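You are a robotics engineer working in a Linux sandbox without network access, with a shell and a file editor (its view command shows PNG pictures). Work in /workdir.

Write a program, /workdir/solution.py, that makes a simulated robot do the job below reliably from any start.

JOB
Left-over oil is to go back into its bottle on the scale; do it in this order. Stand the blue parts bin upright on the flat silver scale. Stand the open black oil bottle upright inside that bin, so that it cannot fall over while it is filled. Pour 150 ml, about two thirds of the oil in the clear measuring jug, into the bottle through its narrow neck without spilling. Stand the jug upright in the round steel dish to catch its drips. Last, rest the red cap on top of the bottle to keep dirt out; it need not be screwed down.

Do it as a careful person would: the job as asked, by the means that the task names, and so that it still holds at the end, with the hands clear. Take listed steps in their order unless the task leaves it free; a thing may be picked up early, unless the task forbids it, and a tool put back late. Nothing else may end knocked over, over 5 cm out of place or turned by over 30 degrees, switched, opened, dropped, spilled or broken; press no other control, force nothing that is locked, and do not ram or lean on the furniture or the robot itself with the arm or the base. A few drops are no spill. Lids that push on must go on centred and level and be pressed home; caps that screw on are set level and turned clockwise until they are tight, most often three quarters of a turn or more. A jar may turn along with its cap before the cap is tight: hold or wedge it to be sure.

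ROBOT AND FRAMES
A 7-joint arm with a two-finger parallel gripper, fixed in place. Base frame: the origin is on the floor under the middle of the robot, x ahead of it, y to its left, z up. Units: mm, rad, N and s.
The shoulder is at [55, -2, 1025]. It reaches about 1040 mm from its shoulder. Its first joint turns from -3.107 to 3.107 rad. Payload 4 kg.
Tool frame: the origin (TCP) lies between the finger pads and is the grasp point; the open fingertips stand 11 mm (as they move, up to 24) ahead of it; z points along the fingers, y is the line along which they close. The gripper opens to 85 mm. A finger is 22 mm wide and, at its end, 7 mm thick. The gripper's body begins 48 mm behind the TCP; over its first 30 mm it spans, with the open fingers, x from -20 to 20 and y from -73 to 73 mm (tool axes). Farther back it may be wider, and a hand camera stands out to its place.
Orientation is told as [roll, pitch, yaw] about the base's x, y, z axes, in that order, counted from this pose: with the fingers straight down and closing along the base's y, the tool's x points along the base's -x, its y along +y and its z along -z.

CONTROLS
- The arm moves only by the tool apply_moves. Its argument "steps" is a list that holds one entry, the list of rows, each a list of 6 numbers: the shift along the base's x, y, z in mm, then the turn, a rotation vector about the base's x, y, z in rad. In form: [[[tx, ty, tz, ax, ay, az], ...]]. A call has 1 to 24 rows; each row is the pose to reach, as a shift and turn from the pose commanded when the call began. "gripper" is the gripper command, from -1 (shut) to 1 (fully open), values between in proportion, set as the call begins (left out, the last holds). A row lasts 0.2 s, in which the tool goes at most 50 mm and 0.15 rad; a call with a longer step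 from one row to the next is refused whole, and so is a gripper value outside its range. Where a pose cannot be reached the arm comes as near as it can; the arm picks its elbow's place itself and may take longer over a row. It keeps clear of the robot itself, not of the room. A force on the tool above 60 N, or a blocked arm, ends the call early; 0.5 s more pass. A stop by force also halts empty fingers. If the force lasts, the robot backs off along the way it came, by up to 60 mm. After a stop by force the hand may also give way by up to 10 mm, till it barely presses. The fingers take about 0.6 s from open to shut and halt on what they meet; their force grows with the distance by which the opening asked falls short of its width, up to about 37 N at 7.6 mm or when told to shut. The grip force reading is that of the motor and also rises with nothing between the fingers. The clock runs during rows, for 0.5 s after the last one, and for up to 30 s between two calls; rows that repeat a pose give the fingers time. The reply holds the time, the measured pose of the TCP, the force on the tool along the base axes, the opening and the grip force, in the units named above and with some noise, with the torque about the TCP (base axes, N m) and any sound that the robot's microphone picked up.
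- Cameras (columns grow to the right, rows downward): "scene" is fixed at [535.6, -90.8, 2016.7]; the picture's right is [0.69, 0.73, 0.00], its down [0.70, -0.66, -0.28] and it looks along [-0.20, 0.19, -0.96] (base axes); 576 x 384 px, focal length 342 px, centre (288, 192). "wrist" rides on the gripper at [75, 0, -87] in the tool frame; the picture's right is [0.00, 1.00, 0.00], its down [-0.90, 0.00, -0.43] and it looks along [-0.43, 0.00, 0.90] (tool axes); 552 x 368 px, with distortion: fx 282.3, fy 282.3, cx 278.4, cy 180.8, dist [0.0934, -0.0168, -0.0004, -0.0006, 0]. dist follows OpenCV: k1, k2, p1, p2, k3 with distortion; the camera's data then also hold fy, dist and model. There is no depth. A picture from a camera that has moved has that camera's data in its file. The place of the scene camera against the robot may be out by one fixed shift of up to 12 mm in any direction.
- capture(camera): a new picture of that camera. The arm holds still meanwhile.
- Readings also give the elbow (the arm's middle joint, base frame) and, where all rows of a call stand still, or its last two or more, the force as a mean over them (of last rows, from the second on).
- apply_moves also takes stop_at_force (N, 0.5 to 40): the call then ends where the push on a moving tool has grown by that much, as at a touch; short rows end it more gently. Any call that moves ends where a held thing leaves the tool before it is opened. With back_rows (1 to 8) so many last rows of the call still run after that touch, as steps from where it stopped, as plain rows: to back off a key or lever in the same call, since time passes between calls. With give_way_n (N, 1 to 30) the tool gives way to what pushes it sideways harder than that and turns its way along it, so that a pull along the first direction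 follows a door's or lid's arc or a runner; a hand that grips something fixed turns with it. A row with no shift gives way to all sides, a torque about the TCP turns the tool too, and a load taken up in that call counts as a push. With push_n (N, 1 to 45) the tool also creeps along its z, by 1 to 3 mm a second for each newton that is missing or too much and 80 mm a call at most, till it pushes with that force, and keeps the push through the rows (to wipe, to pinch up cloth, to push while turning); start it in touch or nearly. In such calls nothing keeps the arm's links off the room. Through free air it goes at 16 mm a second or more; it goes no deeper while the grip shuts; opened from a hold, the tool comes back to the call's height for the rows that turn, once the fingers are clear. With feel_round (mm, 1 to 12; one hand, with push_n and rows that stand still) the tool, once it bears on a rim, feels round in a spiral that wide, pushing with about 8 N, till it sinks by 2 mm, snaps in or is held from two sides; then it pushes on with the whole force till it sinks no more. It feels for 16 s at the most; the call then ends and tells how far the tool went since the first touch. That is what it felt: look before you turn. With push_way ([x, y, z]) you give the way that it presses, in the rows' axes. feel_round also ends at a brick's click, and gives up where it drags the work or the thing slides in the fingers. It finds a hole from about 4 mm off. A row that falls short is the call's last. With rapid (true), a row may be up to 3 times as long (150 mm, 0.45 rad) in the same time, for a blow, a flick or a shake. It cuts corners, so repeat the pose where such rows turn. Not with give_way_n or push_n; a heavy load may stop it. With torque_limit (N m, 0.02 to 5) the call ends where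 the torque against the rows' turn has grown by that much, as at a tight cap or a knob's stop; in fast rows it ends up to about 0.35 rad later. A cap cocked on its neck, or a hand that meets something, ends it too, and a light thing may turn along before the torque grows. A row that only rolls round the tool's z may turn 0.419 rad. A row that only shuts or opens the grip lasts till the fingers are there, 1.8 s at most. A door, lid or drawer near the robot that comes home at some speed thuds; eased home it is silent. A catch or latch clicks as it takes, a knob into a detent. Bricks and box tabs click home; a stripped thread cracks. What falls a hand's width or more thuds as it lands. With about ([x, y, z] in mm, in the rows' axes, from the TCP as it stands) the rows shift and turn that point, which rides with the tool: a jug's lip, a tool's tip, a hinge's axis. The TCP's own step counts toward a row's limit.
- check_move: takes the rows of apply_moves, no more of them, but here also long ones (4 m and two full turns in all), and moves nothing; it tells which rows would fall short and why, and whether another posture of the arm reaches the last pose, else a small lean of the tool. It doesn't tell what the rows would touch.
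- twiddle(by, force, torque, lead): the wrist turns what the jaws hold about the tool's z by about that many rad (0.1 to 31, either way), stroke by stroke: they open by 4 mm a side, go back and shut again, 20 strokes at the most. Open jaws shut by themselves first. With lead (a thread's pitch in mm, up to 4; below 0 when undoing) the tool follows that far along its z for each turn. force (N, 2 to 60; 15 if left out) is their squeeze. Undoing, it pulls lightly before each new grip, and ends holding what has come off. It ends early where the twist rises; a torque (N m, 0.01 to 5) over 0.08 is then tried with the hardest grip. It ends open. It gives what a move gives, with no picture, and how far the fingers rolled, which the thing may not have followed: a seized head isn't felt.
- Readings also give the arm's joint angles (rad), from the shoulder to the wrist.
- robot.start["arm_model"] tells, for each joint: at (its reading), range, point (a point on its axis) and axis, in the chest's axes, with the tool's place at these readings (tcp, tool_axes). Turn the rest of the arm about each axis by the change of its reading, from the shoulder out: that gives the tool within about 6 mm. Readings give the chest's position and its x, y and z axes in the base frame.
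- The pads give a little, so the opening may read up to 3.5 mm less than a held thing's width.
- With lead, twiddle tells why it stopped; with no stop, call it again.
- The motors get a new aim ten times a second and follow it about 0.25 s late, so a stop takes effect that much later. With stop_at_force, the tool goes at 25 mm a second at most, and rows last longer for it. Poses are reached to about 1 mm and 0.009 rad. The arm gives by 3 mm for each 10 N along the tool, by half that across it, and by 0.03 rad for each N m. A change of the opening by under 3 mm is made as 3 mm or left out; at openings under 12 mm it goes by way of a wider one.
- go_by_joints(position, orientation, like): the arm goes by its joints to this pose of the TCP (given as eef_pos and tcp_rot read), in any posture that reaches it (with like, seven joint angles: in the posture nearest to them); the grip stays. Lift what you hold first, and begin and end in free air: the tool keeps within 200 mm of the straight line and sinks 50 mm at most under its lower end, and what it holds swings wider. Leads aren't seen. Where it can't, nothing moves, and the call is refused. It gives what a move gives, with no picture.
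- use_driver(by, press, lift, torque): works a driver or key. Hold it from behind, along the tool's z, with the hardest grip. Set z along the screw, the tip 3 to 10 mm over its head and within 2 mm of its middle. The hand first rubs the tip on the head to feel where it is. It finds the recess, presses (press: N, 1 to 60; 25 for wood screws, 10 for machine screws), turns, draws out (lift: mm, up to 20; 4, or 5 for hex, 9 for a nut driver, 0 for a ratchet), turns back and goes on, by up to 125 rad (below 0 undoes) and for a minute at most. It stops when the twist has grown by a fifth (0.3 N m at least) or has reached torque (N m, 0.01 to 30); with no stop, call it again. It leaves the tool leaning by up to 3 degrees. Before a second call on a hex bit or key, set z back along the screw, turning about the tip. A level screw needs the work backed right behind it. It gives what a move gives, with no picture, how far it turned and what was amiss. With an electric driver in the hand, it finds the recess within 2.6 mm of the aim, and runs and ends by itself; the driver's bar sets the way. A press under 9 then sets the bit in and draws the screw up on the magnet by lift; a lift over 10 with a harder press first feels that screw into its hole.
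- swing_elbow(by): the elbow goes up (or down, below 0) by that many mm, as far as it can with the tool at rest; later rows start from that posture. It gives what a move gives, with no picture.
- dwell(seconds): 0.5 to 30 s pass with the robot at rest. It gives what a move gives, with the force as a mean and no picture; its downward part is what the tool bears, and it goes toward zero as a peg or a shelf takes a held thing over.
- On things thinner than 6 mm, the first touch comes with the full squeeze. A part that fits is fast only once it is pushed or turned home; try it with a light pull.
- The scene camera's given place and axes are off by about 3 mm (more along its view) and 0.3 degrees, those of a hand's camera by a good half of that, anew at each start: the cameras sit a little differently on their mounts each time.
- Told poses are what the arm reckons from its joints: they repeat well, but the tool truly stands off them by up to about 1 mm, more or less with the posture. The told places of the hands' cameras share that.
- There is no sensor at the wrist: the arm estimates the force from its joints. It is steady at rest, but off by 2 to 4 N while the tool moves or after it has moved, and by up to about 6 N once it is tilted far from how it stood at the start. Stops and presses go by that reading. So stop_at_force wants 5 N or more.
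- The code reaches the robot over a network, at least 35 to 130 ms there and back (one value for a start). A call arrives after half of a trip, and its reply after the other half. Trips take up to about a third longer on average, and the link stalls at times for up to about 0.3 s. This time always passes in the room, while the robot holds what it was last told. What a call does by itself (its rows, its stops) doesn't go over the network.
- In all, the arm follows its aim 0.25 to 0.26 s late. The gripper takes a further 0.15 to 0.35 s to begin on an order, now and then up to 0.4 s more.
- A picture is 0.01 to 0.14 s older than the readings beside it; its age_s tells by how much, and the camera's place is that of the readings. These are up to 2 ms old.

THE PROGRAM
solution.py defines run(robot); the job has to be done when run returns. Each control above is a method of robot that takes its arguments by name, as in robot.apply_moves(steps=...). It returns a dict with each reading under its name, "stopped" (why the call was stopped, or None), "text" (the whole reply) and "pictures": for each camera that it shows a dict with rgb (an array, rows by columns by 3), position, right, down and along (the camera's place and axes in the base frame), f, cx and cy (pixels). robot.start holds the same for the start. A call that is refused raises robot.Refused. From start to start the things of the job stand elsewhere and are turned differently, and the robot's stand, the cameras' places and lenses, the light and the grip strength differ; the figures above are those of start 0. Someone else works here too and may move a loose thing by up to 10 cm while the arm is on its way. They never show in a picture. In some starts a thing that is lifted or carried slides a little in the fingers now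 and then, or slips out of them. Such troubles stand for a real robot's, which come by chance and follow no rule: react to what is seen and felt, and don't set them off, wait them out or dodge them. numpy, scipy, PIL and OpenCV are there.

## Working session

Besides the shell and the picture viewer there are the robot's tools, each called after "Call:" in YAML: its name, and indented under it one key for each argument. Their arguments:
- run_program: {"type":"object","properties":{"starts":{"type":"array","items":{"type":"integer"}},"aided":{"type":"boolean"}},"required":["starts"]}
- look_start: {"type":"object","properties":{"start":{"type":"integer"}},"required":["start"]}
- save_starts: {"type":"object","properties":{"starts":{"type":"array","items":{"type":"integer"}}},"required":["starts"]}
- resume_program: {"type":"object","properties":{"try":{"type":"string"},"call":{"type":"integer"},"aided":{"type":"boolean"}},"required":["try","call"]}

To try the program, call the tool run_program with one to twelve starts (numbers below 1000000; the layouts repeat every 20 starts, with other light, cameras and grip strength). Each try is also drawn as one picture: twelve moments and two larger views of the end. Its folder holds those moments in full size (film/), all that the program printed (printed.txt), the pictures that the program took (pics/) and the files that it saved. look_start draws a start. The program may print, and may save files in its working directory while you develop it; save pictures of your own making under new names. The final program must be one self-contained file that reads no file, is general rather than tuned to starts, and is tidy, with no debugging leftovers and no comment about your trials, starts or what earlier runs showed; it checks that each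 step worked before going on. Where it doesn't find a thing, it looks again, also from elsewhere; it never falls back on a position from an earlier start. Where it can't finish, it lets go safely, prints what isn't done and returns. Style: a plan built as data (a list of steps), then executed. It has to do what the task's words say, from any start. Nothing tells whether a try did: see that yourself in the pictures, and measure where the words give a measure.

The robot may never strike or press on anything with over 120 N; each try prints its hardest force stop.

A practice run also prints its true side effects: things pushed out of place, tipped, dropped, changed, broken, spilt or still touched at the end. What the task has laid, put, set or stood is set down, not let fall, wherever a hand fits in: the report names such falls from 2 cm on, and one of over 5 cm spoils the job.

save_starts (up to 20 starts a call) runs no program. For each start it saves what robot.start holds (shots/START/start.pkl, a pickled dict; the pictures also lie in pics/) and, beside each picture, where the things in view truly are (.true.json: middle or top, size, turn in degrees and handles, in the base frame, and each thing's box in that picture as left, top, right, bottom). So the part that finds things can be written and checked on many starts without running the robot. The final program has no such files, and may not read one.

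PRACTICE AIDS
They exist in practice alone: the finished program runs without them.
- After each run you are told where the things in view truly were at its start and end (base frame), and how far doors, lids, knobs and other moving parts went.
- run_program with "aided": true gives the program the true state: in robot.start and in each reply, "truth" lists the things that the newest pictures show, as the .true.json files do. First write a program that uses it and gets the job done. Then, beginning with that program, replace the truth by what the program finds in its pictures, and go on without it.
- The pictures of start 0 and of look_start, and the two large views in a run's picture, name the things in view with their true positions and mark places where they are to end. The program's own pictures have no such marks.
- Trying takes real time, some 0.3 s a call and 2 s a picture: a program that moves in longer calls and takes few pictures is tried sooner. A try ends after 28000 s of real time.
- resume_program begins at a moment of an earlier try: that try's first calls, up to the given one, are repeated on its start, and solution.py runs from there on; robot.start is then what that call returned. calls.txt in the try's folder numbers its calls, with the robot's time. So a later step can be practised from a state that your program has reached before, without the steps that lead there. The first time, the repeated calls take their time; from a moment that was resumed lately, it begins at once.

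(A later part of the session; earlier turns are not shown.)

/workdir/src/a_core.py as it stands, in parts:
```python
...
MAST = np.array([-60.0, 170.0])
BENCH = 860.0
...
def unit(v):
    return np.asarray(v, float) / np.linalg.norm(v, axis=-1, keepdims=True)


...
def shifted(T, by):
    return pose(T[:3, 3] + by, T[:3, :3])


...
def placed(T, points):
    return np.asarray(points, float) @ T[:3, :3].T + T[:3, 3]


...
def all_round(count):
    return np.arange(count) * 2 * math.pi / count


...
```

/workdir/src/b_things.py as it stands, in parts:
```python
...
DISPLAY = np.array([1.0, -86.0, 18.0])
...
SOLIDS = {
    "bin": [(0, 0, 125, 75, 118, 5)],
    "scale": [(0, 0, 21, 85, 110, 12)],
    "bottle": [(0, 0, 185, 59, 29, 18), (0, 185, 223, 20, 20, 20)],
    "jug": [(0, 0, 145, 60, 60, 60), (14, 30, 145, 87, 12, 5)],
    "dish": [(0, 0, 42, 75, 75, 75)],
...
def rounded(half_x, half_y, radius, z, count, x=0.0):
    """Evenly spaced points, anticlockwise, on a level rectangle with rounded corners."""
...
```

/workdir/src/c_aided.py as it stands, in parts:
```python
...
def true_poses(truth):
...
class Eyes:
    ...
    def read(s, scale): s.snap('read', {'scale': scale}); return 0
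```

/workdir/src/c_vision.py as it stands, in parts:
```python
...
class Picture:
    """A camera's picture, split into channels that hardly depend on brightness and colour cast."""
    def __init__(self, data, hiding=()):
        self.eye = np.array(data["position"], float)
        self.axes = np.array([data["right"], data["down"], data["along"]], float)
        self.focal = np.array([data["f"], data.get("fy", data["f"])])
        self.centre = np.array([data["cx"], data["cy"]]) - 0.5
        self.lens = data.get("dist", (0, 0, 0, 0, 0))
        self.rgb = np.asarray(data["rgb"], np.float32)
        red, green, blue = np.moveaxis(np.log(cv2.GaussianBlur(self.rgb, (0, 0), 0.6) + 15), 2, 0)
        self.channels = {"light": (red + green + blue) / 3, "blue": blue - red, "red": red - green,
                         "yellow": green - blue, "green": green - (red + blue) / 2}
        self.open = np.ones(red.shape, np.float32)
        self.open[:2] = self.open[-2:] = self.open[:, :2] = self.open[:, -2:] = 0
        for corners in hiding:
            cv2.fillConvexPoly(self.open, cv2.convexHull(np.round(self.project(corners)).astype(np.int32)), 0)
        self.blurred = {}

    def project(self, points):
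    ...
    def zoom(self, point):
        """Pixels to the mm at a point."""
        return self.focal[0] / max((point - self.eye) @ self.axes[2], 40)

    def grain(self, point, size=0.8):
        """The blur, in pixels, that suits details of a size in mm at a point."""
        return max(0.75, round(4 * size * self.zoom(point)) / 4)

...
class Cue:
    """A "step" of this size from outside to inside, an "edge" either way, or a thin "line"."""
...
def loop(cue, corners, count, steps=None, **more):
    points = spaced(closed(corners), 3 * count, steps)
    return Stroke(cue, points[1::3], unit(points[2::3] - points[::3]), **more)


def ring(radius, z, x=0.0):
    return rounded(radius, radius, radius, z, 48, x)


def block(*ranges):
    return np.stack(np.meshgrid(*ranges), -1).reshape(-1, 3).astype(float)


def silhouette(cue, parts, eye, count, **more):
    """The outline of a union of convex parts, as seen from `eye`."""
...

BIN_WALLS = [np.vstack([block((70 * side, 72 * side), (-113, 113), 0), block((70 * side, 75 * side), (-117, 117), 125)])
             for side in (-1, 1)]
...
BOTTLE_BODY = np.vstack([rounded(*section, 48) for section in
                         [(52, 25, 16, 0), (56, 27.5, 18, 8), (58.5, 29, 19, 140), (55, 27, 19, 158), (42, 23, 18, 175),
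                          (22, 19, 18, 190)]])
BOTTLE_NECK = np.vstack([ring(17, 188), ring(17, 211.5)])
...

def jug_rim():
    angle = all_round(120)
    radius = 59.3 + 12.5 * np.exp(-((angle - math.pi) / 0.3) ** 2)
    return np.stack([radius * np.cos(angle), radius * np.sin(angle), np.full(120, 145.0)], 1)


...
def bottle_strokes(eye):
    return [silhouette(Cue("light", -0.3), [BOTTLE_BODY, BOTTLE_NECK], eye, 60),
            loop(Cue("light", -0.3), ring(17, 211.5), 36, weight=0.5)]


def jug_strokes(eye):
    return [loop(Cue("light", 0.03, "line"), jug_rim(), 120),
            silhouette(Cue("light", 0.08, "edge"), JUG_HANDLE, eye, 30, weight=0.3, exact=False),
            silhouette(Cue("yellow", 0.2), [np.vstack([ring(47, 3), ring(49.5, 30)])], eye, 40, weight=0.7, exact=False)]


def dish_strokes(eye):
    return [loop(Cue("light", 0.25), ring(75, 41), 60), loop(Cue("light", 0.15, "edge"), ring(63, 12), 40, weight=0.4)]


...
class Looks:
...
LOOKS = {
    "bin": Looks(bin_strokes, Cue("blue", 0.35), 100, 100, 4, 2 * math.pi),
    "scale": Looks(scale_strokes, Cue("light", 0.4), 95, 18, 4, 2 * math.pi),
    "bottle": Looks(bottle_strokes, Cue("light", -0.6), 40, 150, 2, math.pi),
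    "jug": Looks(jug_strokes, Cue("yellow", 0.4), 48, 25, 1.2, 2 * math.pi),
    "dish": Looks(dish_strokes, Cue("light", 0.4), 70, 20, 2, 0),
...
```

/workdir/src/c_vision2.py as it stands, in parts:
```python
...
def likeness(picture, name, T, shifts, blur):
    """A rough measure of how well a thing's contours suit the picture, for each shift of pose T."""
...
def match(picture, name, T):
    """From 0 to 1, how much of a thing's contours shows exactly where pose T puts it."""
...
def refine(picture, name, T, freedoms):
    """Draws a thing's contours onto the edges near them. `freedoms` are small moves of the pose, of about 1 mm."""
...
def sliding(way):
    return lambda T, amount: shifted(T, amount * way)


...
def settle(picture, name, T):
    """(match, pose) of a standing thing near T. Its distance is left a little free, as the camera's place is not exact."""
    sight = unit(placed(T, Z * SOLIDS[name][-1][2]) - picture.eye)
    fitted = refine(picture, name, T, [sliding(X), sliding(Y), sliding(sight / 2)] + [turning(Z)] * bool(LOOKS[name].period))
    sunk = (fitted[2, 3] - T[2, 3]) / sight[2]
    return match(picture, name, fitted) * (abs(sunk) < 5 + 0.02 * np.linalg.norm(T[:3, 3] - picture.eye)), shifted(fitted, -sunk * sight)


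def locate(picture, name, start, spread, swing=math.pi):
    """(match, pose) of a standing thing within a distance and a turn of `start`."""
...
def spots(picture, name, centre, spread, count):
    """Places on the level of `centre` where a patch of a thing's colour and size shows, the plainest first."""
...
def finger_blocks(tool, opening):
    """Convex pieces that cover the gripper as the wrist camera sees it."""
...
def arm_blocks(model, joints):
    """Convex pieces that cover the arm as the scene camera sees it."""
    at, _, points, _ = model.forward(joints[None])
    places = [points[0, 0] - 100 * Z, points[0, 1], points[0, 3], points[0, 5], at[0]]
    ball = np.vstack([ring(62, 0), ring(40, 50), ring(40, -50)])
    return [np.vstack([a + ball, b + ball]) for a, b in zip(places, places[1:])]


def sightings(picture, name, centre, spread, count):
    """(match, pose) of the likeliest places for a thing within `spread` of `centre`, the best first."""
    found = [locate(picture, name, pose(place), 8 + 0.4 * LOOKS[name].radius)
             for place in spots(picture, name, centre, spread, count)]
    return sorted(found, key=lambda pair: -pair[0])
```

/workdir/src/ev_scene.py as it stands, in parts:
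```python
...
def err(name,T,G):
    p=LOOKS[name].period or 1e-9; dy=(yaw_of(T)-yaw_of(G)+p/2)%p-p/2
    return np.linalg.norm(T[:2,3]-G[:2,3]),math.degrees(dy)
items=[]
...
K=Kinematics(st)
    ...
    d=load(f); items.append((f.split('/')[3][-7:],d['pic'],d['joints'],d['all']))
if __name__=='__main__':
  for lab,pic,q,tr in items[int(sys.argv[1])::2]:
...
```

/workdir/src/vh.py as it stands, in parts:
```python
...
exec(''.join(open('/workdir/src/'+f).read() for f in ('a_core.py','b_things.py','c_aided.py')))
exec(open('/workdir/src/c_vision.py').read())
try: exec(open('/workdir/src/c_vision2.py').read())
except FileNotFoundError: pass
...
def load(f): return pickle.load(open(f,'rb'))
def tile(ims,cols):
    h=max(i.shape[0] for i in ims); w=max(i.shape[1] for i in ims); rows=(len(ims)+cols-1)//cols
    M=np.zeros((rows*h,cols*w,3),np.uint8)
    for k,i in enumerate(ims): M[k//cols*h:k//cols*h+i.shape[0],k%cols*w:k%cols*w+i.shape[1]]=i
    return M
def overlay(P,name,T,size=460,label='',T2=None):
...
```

```bash
cd /workdir/src && cat > x1.py <<'EOF'
exec(open('/workdir/src/ev_scene.py').read().split("if __name__")[0])
ims=[]; name='bottle'
rows=[[],[]]
for lab,pic,q,tr in [items[i] for i in (1,15,16,6,8,21)]:
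    P=Picture(pic,arm_blocks(K,q))
    c=np.append(K.shoulder[:2],BENCH)
    sp=spots(P,name,c,950,12); d=np.linalg.norm((sp-tr[name][:3,3])[:,:2],axis=1); print(lab,d.argmin(),d.min().round())
    F=sightings(P,name,c,950,12)
    bad=[(s,T) for s,T in F if err(name,T,tr[name])[0]>=30]
    s,T=locate(P,name,tr[name],20,0.1)
    rows[0].append(overlay(P,name,T,300,f"{lab} true {s:.2f}"))
    rows[1].append(overlay(P,name,bad[0][1],300,f"{lab} false {bad[0][0]:.2f}"))
ims+=rows[0]+rows[1]
for f in ['021_start31/p12','021_start37/p12','021_start37/p27','021_start75/p27','021_start26/p10','021_start52/p09']:
    d=load(f'/workdir/runs/{f}_find_bottle.pkl'); G=d['all'][name]
    P=Picture(d['pic'],finger_blocks(d['pose'],d['width'])); s,T=settle(P,name,G)
    ims.append(overlay(P,name,T,300,f"{f[4:]} {s:.2f}"))
cv2.imwrite('/tmp/v/a.png',tile(ims,6))
EOF
python3 x1.py
```

```text
s1 0 66.0
s15 1 58.0
s16 2 45.0
s6 1 7.0
s8 0 14.0
start26 0 7.0
```

View /tmp/v/a.png

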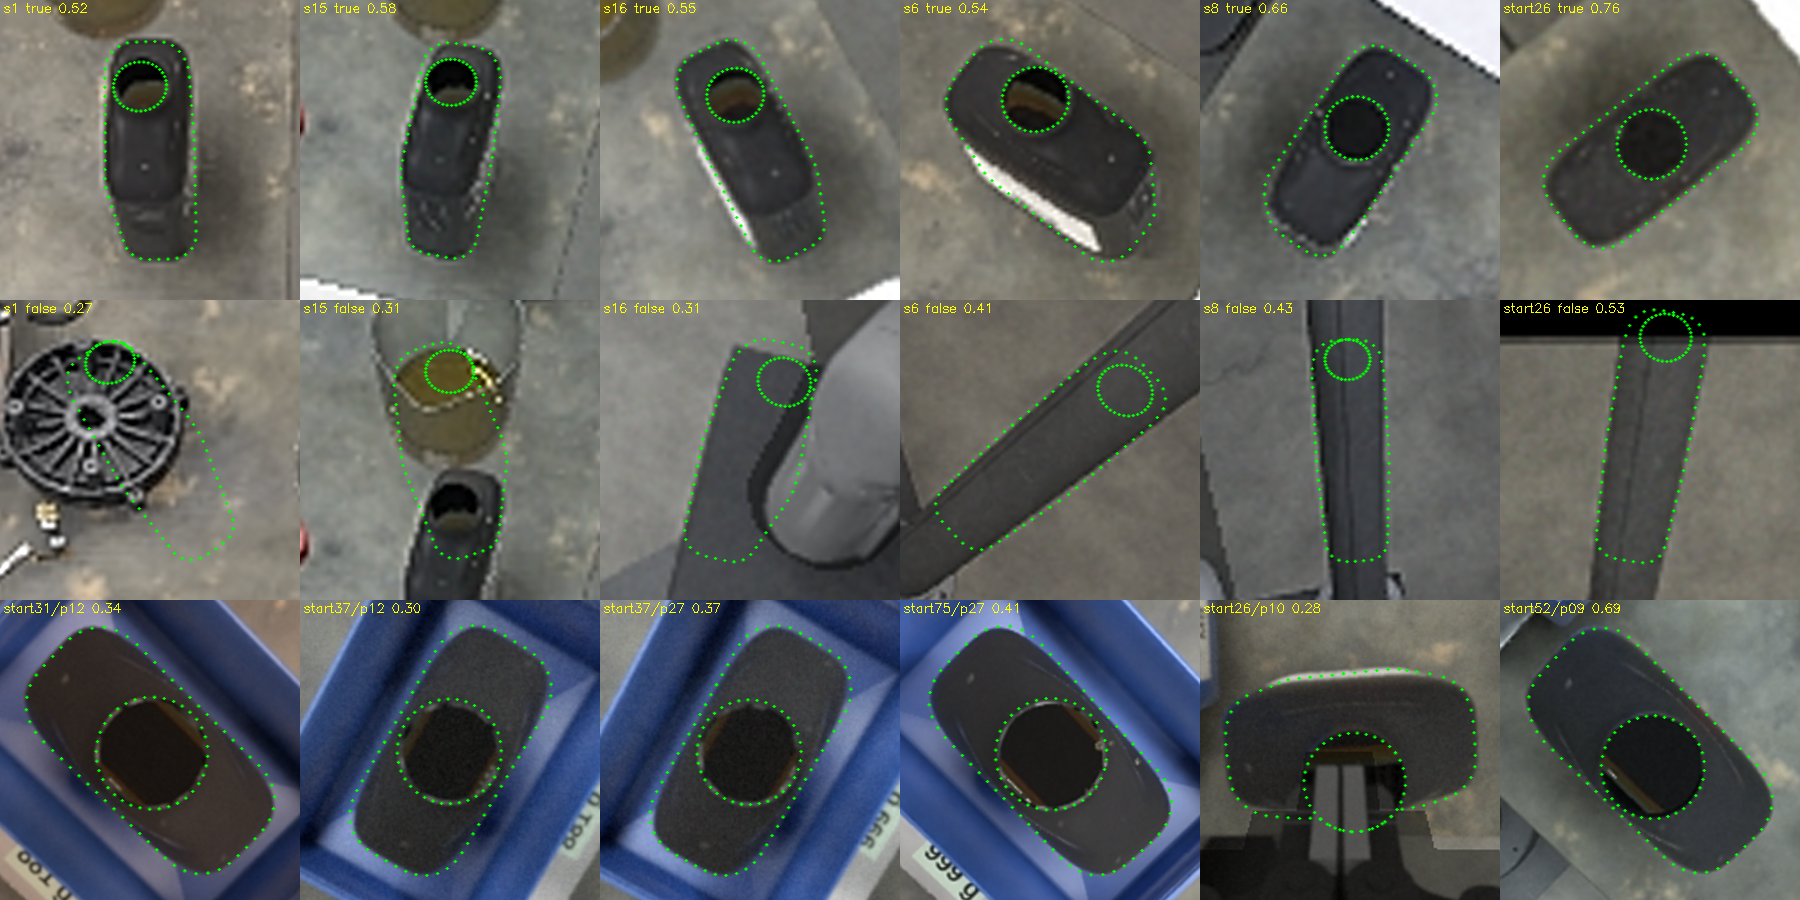

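```bash
cd /workdir/src && cat > x1.py <<'EOF'
exec(open('/workdir/src/vh.py').read())
ims=[]
def crop(P,pt,mm,size=360,gain=1.0):
    c=P.project(pt[None])[0]; k=size/(mm*P.zoom(pt)); M=np.array([[k,0,size/2-k*c[0]],[0,k,size/2-k*c[1]]])
    return np.clip(cv2.warpAffine(P.rgb[:,:,::-1]*gain,M,(size,size),flags=cv2.INTER_CUBIC),0,255).astype(np.uint8)
for f in ['021_start31/p12_find_bottle','021_start37/p12_find_bottle','021_start52/p27_find_bottle','021_start75/p27_find_bottle','021_start31/p09_find_bottle','021_start52/p08_find_bottle','021_start31/p10_grip_bottle','021_start52/p11_grip_bottle','021_start31/p32_grip_cap','021_start75/p32_grip_cap']:
    d=load(f'/workdir/runs/{f}.pkl'); G=d['all']['bottle']
    P=Picture(d['pic']); ims.append(crop(P,placed(G,Z*211),70,gain=3))
cv2.imwrite('/tmp/v/a.png',tile(ims,5))
EOF
python3 x1.py
```

```text
(no output)
```

View /tmp/v/a.png

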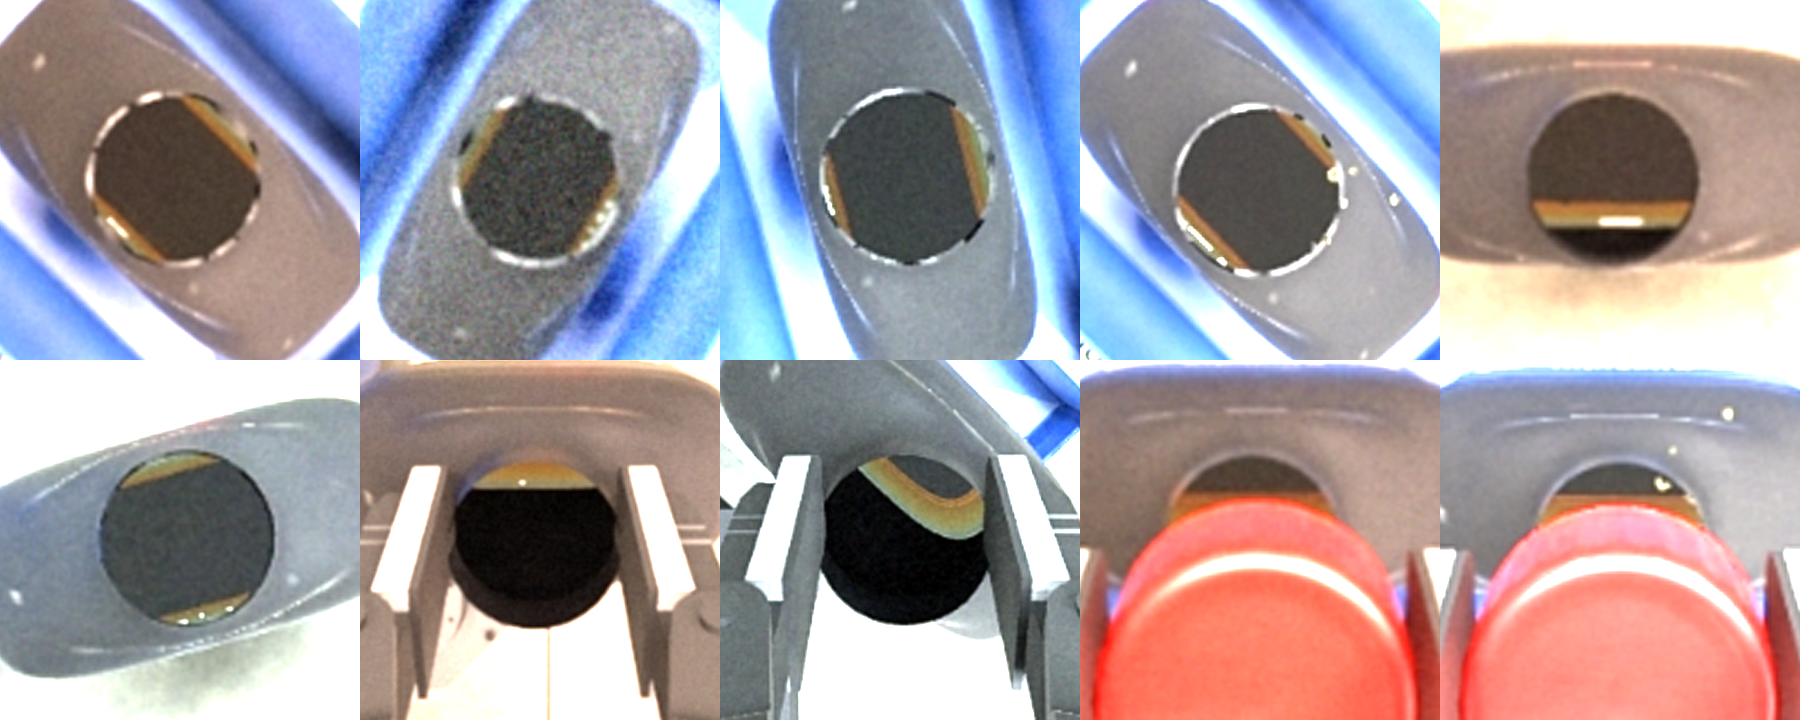

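```bash
cd /workdir/src && python3 - <<'EOF'
s=open('c_vision.py').read()
s=s.replace('''        self.channels = {"light": (red + green + blue) / 3, "blue": blue - red, "red": red - green,
                         "yellow": green - blue, "green": green - (red + blue) / 2}''','''        self.channels = {"light": (red + green + blue) / 3, "warm light": red, "cold light": blue, "blue": blue - red,
                         "red": red - green, "yellow": green - blue, "green": green - (red + blue) / 2}''')
s=s.replace('''silhouette(Cue("light", -0.3), [BOTTLE_BODY, BOTTLE_NECK], eye, 60),
            loop(Cue("light", -0.3), ring(17, 211.5), 36, weight=0.5)]''','''silhouette(Cue("cold light", -0.3), [BOTTLE_BODY, BOTTLE_NECK], eye, 60),
            loop(Cue("cold light", -0.2), ring(17, 211.5), 36, weight=0.6)]''')
s=s.replace('Looks(bottle_strokes, Cue("light", -0.6), 40, 150','Looks(bottle_strokes, Cue("warm light", -0.8), 42, 130')
open('c_vision.py','w').write(s)
s=open('c_vision2.py').read()
s=s.replace('''    return [np.vstack([a + ball, b + ball]) for a, b in zip(places, places[1:])]''','''    mast = np.vstack([ring(50, 0), ring(50, 1750)]) + np.append(MAST, 0)
    return [np.vstack([a + ball, b + ball]) for a, b in zip(places, places[1:])] + [mast]''')
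open('c_vision2.py','w').write(s)
EOF
cat > x1.py <<'EOF'
exec(open('/workdir/src/ev_scene.py').read().split("if __name__")[0])
ims=[]
for lab,pic,q,tr in [items[i] for i in (0,1,6,7,8,13,16,19,21)]:
    P=Picture(pic,arm_blocks(K,q)); im=P.rgb[:,:,::-1].copy(); im[...,2]=np.where(P.open>0,im[...,2],np.minimum(255,im[...,2]+70)); ims.append(im.astype(np.uint8))
cv2.imwrite('/tmp/v/a.png',tile(ims,3))
EOF
python3 x1.py
```

```text
(no output)
```

View /tmp/v/a.png

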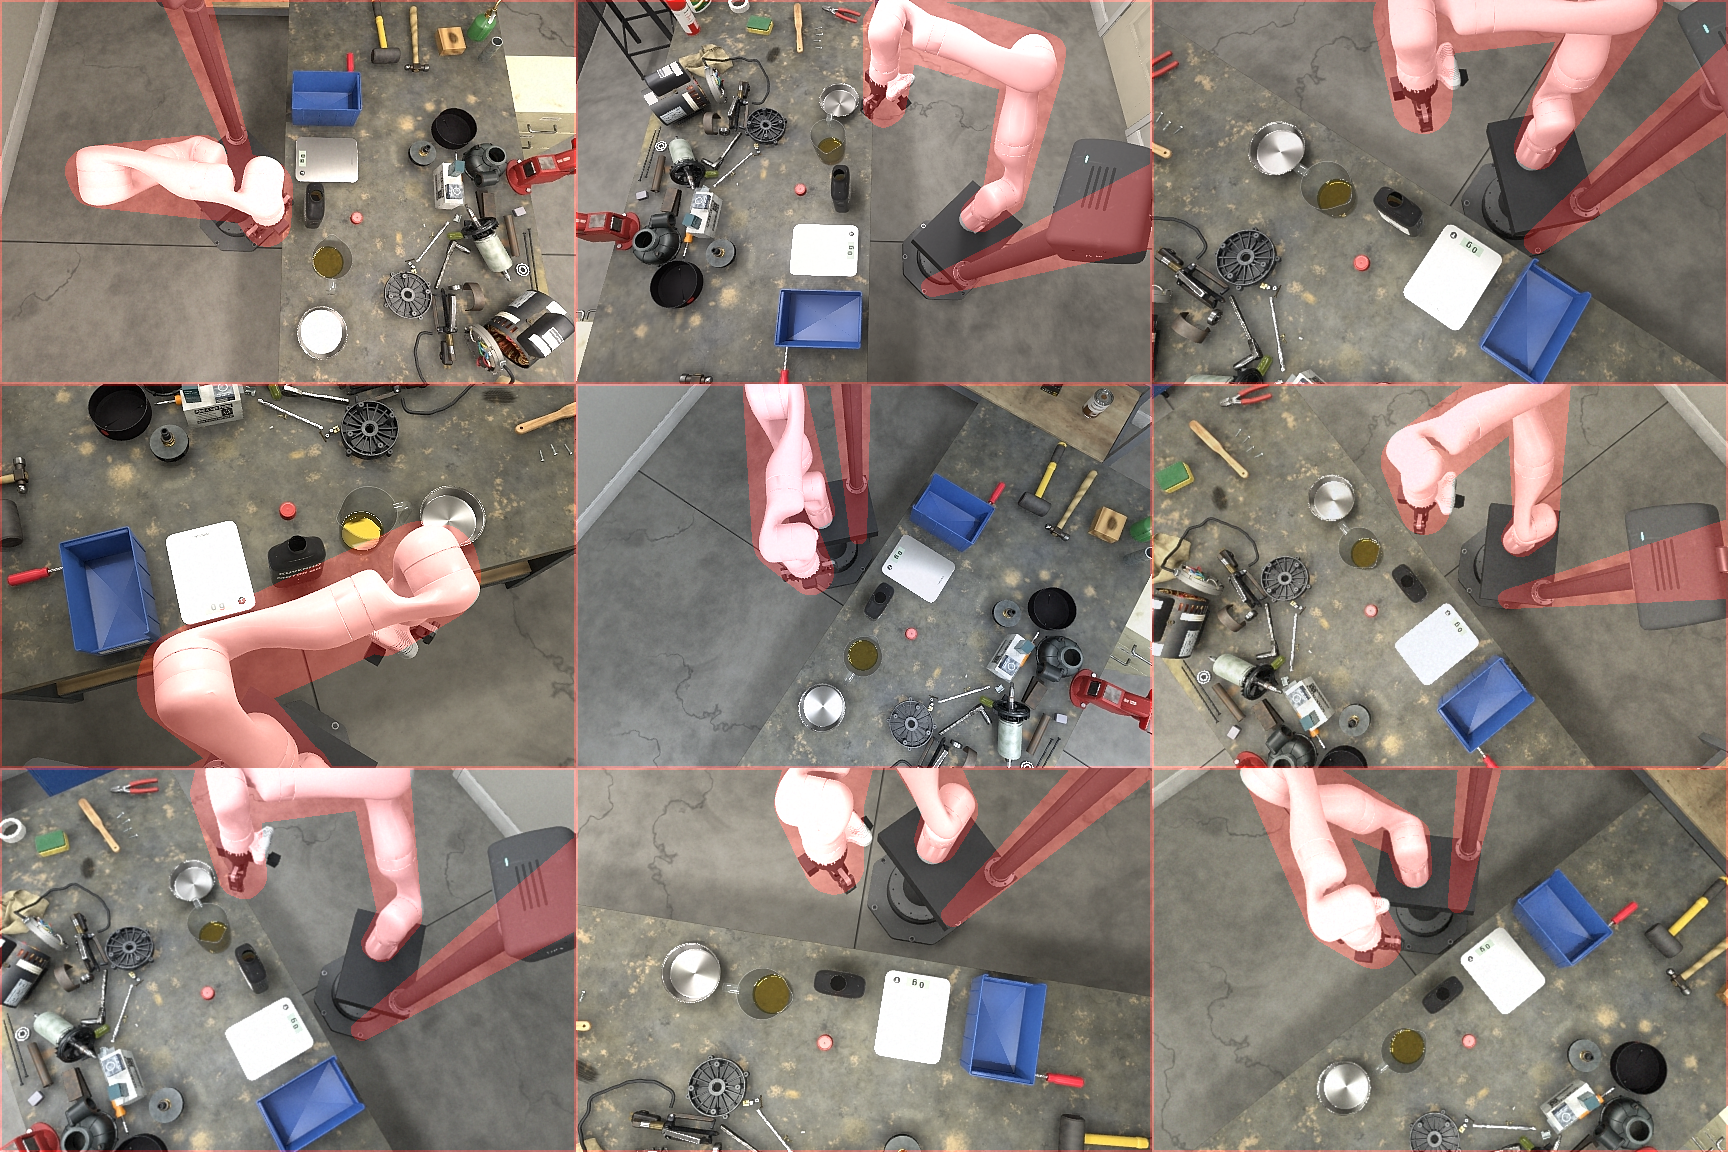

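```bash
cd /workdir/src && cat > tune.py <<'EOF'
exec(open('/workdir/src/vh.py').read())
import dataclasses
name=sys.argv[1]
fs=sorted(glob.glob(f'/workdir/runs/0[2-9]*/p*find_{name}.pkl')+glob.glob(f'/workdir/runs/016*/p*find_{name}.pkl'))
p={}
if name=='bin':
    p=dict(xt=75,xb=72,yf=117,yb=117,ybot=113,top=125,front=68,fy=117,fx=73,xi=70)
    def st(eye):
        W=[np.vstack([block((p['xi']*s-2*s,p['xb']*s),(-p['ybot'],p['ybot']),0),block((p['xi']*s,p['xt']*s),(-p['yf'],p['yb']),p['top'])]) for s in(-1,1)]
        W+=[np.vstack([block((-p['xb'],p['xb']),p['ybot'],0),block((-p['xt'],p['xt']),(112,p['yb']),p['top'])]),np.vstack([block((-p['xb'],p['xb']),(-p['ybot'],p['ybot']),0),block((-p['fx'],p['fx']),(-p['fy'],114),p['front'])])]
        return [silhouette(Cue("blue",0.35),W,eye,100)]
if name=='bottle':
    p=dict(a0=52,b0=25,a1=56,b1=27.5,a2=58.5,b2=29,r=19,z2=140,a3=55,b3=27,z3=158,a4=42,b4=23,z4=175,mr=17,mz=211.5,bow=0)
    def st(eye):
        S=[(p['a0'],p['b0'],16,0),(p['a1'],p['b1'],18,8),(p['a2'],p['b2'],p['r'],p['z2']),(p['a3'],p['b3'],p['r'],p['z3']),(p['a4'],p['b4'],18,p['z4']),(22,19,18,190)]
        body=np.vstack([rounded(*s,48) for s in S]); body[:,1]*=1-p['bow']/30*(body[:,0]/58)**2
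        return [silhouette(Cue("cold light",-0.3),[body,np.vstack([ring(17,188),ring(17,p['mz'])])],eye,60),loop(Cue("cold light",-0.2),ring(p['mr'],p['mz']),36,weight=0.6)]
if name=='jug':
    p=dict(r=59.3,sp=12.5,w=6,z=145,dz=0,ob=47,ot=49.5,oz=30,hx0=91,hx1=99,hb0=91,hb1=97,hw=10,hwb=8,hz=30,ht=135,hk=88,hkz=134,hez=122)
    def st(eye):
        a=all_round(120); b=np.exp(-((a-math.pi)/(p['w']/20))**2); r=p['r']+p['sp']*b
        rim=np.stack([r*np.cos(a),r*np.sin(a),p['z']+p['dz']*b],1); w=(-p['hw'],p['hw'])
        H=[np.vstack([block(58,w,(p['ht']-8,p['ht'])),block(p['hk'],w,(p['hkz']-9,p['hkz'])),block(p['hx1']-1,w,p['hez'])]),np.vstack([block((p['hx0'],p['hx1']),w,p['hez']),block((p['hb0'],p['hb1']),(-p['hwb'],p['hwb']),p['hz'])])]
        return [loop(Cue("light",0.03,"line"),rim,120),silhouette(Cue("light",0.08,"edge"),H,eye,40,weight=0.3,exact=False),silhouette(Cue("yellow",0.2),[np.vstack([ring(p['ob'],3),ring(p['ot'],p['oz'])])],eye,40,weight=0.7,exact=False)]
if name=='dish':
    p=dict(r=75,z=41,r2=63,z2=12)
    def st(eye): return [loop(Cue("light",0.25),ring(p['r'],p['z']),60),loop(Cue("light",0.15,"edge"),ring(p['r2'],p['z2']),40,weight=0.4)]
LOOKS[name]=dataclasses.replace(LOOKS[name],strokes=st)
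D=[]
for f in fs:
    d=load(f); P=Picture(d['pic'],finger_blocks(d['pose'],d['width'])); G=d['all'][name]
    if 'start3/' in f and f[-19:-16].strip('/_') in('p38','p30','p14'): continue
    D.append([P,G,G])
def fit():
    for e in D:
        P,G,_=e; sight=unit(placed(G,Z*SOLIDS[name][-1][2])-P.eye)
        T=refine(P,name,G,[sliding(X),sliding(Y),sliding(sight/2)]); sh=(T-G)[:3,3]
        e[2]=shifted(G,sh*min(1,3.5/np.linalg.norm(sh)))
def soft(P,T):
    return match(P,name,T)+0.5*likeness(P,name,T,np.zeros((1,3)),P.grain(T[:3,3]+100*Z))[0]
def score(): return np.mean([soft(P,T) for P,G,T in D])
for it in range(4):
    fit(); best=score(); print(it,round(best,3),round(np.mean([match(P,name,T) for P,G,T in D]),3),{k:round(v,1) for k,v in p.items()},flush=True)
    for k in p:
        v0=p[k]; bv=v0
        for dv in (-4,-2,-1,-.5,.5,1,2,4) if it<3 else ():
            p[k]=v0+dv; s=score()
            if s>best+2e-4: best,bv=s,p[k]
        p[k]=bv
EOF
export OMP_NUM_THREADS=1; (for n in bin jug; do python3 tune.py $n; done > /tmp/v/e1.txt 2>&1 &  for n in bottle dish; do python3 tune.py $n; done > /tmp/v/e2.txt 2>&1; wait); cat /tmp/v/e1.txt /tmp/v/e2.txt
```

```text
0 0.886 0.551 {'xt': 75, 'xb': 72, 'yf': 117, 'yb': 117, 'ybot': 113, 'top': 125, 'front': 68, 'fy': 117, 'fx': 73, 'xi': 70}
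1 0.952 0.598 {'xt': 74.5, 'xb': 76, 'yf': 115, 'yb': 117, 'ybot': 113, 'top': 125, 'front': 68, 'fy': 117, 'fx': 73, 'xi': 66}
2 1.001 0.637 {'xt': 74.5, 'xb': 76.5, 'yf': 117, 'yb': 117, 'ybot': 113.5, 'top': 124.5, 'front': 67, 'fy': 117, 'fx': 74, 'xi': 64}
3 1.004 0.64 {'xt': 74.5, 'xb': 76.5, 'yf': 117, 'yb': 117, 'ybot': 113.5, 'top': 124.5, 'front': 67, 'fy': 117, 'fx': 74, 'xi': 63.5}
0 0.905 0.42 {'r': 59.3, 'sp': 12.5, 'w': 6, 'z': 145, 'dz': 0, 'ob': 47, 'ot': 49.5, 'oz': 30, 'hx0': 91, 'hx1': 99, 'hb0': 91, 'hb1': 97, 'hw': 10, 'hwb': 8, 'hz': 30, 'ht': 135, 'hk': 88, 'hkz': 134, 'hez': 122}
1 1.021 0.48 {'r': 59.3, 'sp': 11.5, 'w': 6, 'z': 145, 'dz': 0, 'ob': 47, 'ot': 48.5, 'oz': 31, 'hx0': 90, 'hx1': 98.5, 'hb0': 89, 'hb1': 96, 'hw': 10, 'hwb': 4, 'hz': 32, 'ht': 139, 'hk': 89, 'hkz': 134, 'hez': 122.5}
2 1.052 0.497 {'r': 59.3, 'sp': 11.0, 'w': 6, 'z': 145, 'dz': 0, 'ob': 47, 'ot': 48.0, 'oz': 32, 'hx0': 90.5, 'hx1': 99.0, 'hb0': 88, 'hb1': 95.5, 'hw': 10, 'hwb': 4, 'hz': 36, 'ht': 143, 'hk': 89, 'hkz': 134, 'hez': 122.5}
3 1.057 0.5 {'r': 59.3, 'sp': 11.0, 'w': 6, 'z': 145, 'dz': 0, 'ob': 47, 'ot': 48.0, 'oz': 32, 'hx0': 90.5, 'hx1': 99.0, 'hb0': 88, 'hb1': 95.5, 'hw': 10, 'hwb': 6, 'hz': 40, 'ht': 147, 'hk': 87, 'hkz': 134, 'hez': 122.5}
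0 1.043 0.479 {'a0': 52, 'b0': 25, 'a1': 56, 'b1': 27.5, 'a2': 58.5, 'b2': 29, 'r': 19, 'z2': 140, 'a3': 55, 'b3': 27, 'z3': 158, 'a4': 42, 'b4': 23, 'z4': 175, 'mr': 17, 'mz': 211.5, 'bow': 0}
1 1.304 0.649 {'a0': 52, 'b0': 25, 'a1': 52, 'b1': 23.5, 'a2': 54.5, 'b2': 28.5, 'r': 19, 'z2': 140, 'a3': 55.5, 'b3': 26, 'z3': 158, 'a4': 38, 'b4': 22.5, 'z4': 175, 'mr': 16.5, 'mz': 209.5, 'bow': 0.5}
2 1.329 0.669 {'a0': 48, 'b0': 21, 'a1': 48, 'b1': 22.5, 'a2': 50.5, 'b2': 28.5, 'r': 19, 'z2': 142, 'a3': 55.5, 'b3': 25.5, 'z3': 158.5, 'a4': 38, 'b4': 22.5, 'z4': 175, 'mr': 16.5, 'mz': 208.5, 'bow': 0.5}
3 1.351 0.684 {'a0': 48, 'b0': 21, 'a1': 49, 'b1': 22.5, 'a2': 48.5, 'b2': 28.5, 'r': 18.5, 'z2': 141.5, 'a3': 55.5, 'b3': 25.5, 'z3': 157.5, 'a4': 36, 'b4': 22.5, 'z4': 175, 'mr': 16.5, 'mz': 207.5, 'bow': 0.5}
0 1.114 0.657 {'r': 75, 'z': 41, 'r2': 63, 'z2': 12}
1 1.149 0.686 {'r': 75.5, 'z': 41, 'r2': 63, 'z2': 14}
2 1.154 0.693 {'r': 76.0, 'z': 40.5, 'r2': 63, 'z2': 15}
3 1.139 0.678 {'r': 76.0, 'z': 41.5, 'r2': 63, 'z2': 15}
```

```bash
cd /workdir/src && python3 - <<'EOF'
s=open('c_vision.py').read()
a=s.index('BIN_WALLS = '); b=s.index('def jug_rim')
s=s[:a]+'''BIN_WALLS = [np.vstack([block((64 * side, 75 * side), (-113.5, 113.5), 0), block((64 * side, 74.5 * side), (-117, 117), 124.5)])
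             for side in (-1, 1)]
BIN_WALLS += [np.vstack([block((-75, 75), 113.5, 0), block((-74.5, 74.5), (112, 117), 124.5)]),
              np.vstack([block((-75, 75), (-113.5, 113.5), 0), block((-74, 74), (-117, 114), 67)])]
BOTTLE_BODY = np.vstack([rounded(*section, 48) for section in
                         [(51, 24, 16, 0), (54, 26, 18, 8), (55.5, 28.5, 19, 141), (55.5, 25.5, 19, 157), (38, 22.5, 18, 175),
                          (22, 19, 18, 190)]])
BOTTLE_NECK = np.vstack([ring(17, 188), ring(17, 210)])
CAP_SHELL = np.vstack([ring(20, 0), ring(20, 19), ring(18, 22)])
JUG_HANDLE = [np.vstack([block(58, (-10, 10), (127, 139)), block(89, (-10, 10), (125, 134)), block(98, (-10, 10), 122.5)]),
              np.vstack([block((90.5, 99), (-10, 10), 122.5), block((88, 95.5), (-6, 6), 36)])]


'''+s[b:]
s=s.replace('59.3 + 12.5 *','59.3 + 11.2 *').replace('ring(47, 3), ring(49.5, 30)','ring(47, 3), ring(48.3, 31)').replace('ring(17, 211.5), 36','ring(16.5, 210), 36').replace('ring(75, 41), 60','ring(75.5, 41), 60').replace('ring(63, 12)','ring(63, 14)')
open('c_vision.py','w').write(s)
EOF
fc-list 2>/dev/null | head; find / -name "*.ttf" -o -name "*.otf" 2>/dev/null | grep -v ^/proc | head -20; python3 -c "import PIL;print(PIL.__version__)"; cat ../dev/disp.py; ls ../runs/008_start0/*.pkl ../runs/009_start0/*.pkl ../runs/018_start3/*.pkl
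```

```text
12.3.0
import sys; sys.path.insert(0,'/workdir/dev')
from vis0 import *
ims=[]
for f in sys.argv[2:]:
    d=pickle.load(open(f,'rb')); S=d['all']['scale']; o=S[:3,:3]@[1,-86,18]+S[:3,3]
    im=np.ascontiguousarray(rectify(d['pic'],o,S[:3,0],S[:3,1],(-40,40),(-18,18),4)[:,:,::-1]); cv2.putText(im,f.split('/')[1][:11]+f.split('/')[2][:4],(2,12),0,0.45,(0,0,255),1); ims.append(im)
cv2.imwrite(sys.argv[1],tile(ims,5))
../runs/008_start0/bin0.pkl
../runs/008_start0/bin1.pkl
../runs/008_start0/bin2.pkl
../runs/008_start0/bin3.pkl
../runs/008_start0/bin4.pkl
../runs/008_start0/bin5.pkl
../runs/008_start0/bot0.pkl
../runs/008_start0/bot1.pkl
../runs/008_start0/bot2.pkl
../runs/008_start0/bot3.pkl
../runs/008_start0/bot4.pkl
../runs/008_start0/bot5.pkl
../runs/008_start0/jug0.pkl
../runs/008_start0/jug1.pkl
../runs/008_start0/jug2.pkl
../runs/008_start0/jug3.pkl
../runs/008_start0/jugpre.pkl
../runs/008_start0/pe60.pkl
../runs/008_start0/pe64.pkl
../runs/008_start0/pe68.pkl
../runs/008_start0/pe72.pkl
../runs/008_start0/pe76.pkl
../runs/008_start0/pe80.pkl
../runs/008_start0/ps60.pkl
../runs/008_start0/ps64.pkl
../runs/008_start0/ps68.pkl
../runs/008_start0/ps72.pkl
../runs/008_start0/ps76.pkl
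../runs/008_start0/ps80.pkl
../runs/008_start0/pw60.pkl
../runs/008_start0/pw64.pkl
../runs/008_start0/pw68.pkl
../runs/008_start0/pw72.pkl
../runs/008_start0/pw76.pkl
../runs/008_start0/pw80.pkl
../runs/008_start0/rd00.pkl
../runs/008_start0/rd60.pkl
../runs/008_start0/rd64.pkl
../runs/008_start0/rd68.pkl
../runs/008_start0/rd72.pkl
../runs/008_start0/rd76.pkl
../runs/008_start0/rd80.pkl
../runs/008_start0/read0.pkl
../runs/009_start0/rd84.pkl
../runs/009_start0/rd88.pkl
../runs/009_start0/rd97.pkl
../runs/018_start3/p01_h16.pkl
../runs/018_start3/p02_grip_jug.pkl
../runs/018_start3/p03_h6.pkl
../runs/018_start3/p04_grip_jug.pkl
../runs/018_start3/p05_grip_jug.pkl
../runs/018_start3/p06_hNone.pkl
../runs/018_start3/p07_grip_jug.pkl
```

```bash
cd /workdir/src && cat > ocrdata.py <<'EOF'
exec(open('/workdir/src/vh.py').read())
R='/workdir/runs/'
def rect(P,S,k=6,w=38,h=17):
    xs=np.arange(-w*k,w*k)/k; ys=np.arange(h*k,-h*k,-1)/k
    pts=DISPLAY+xs[None,:,None]*X+ys[:,None,None]*Y
    return cv2.remap(P.rgb,P.project(placed(S,pts)).astype(np.float32),None,cv2.INTER_CUBIC)
def getpic(f):
    d=load(f)
    if 'pic' in d: return d['pic'],d['all']['scale'] if 'all' in d else None
    return d['pictures']['wrist'],true_poses(d.get('truth')).get('scale')
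FILES=sorted(glob.glob(R+'0[2-9]*/p*_read.pkl'))+sorted(glob.glob(R+'016*/p*_read.pkl'))+sorted(glob.glob(R+'00[89]*/rd*.pkl'))+sorted(glob.glob(R+'018*/p*_h*.pkl'))+[R+'021_start31/p05_grip_bin.pkl',R+'021_start52/p05_grip_bin.pkl',R+'021_start52/p08_find_bottle.pkl',R+'021_start75/p08_find_bottle.pkl',R+'021_start31/p10_grip_bottle.pkl']
if __name__=='__main__':
    ims=[]; S0=true_poses(json.load(open('/workdir/shots/0/pics/000_scene.true.json'))['things'])['scale']
    for f in FILES:
        try: pic,S=getpic(f)
        except Exception as e: print(f,repr(e),load(f).keys()); continue
        im=np.clip(rect(Picture(pic),S0 if S is None else S,4)[:,:,::-1],0,255).astype(np.uint8).copy(); cv2.putText(im,f.split('/')[3][:11]+f.split('/')[4][:4],(2,12),0,0.45,(0,0,255),1); ims.append(im)
    cv2.imwrite('/tmp/v/a.png',tile(ims,6))
EOF
python3 ocrdata.py
```

```text
(no output)
```

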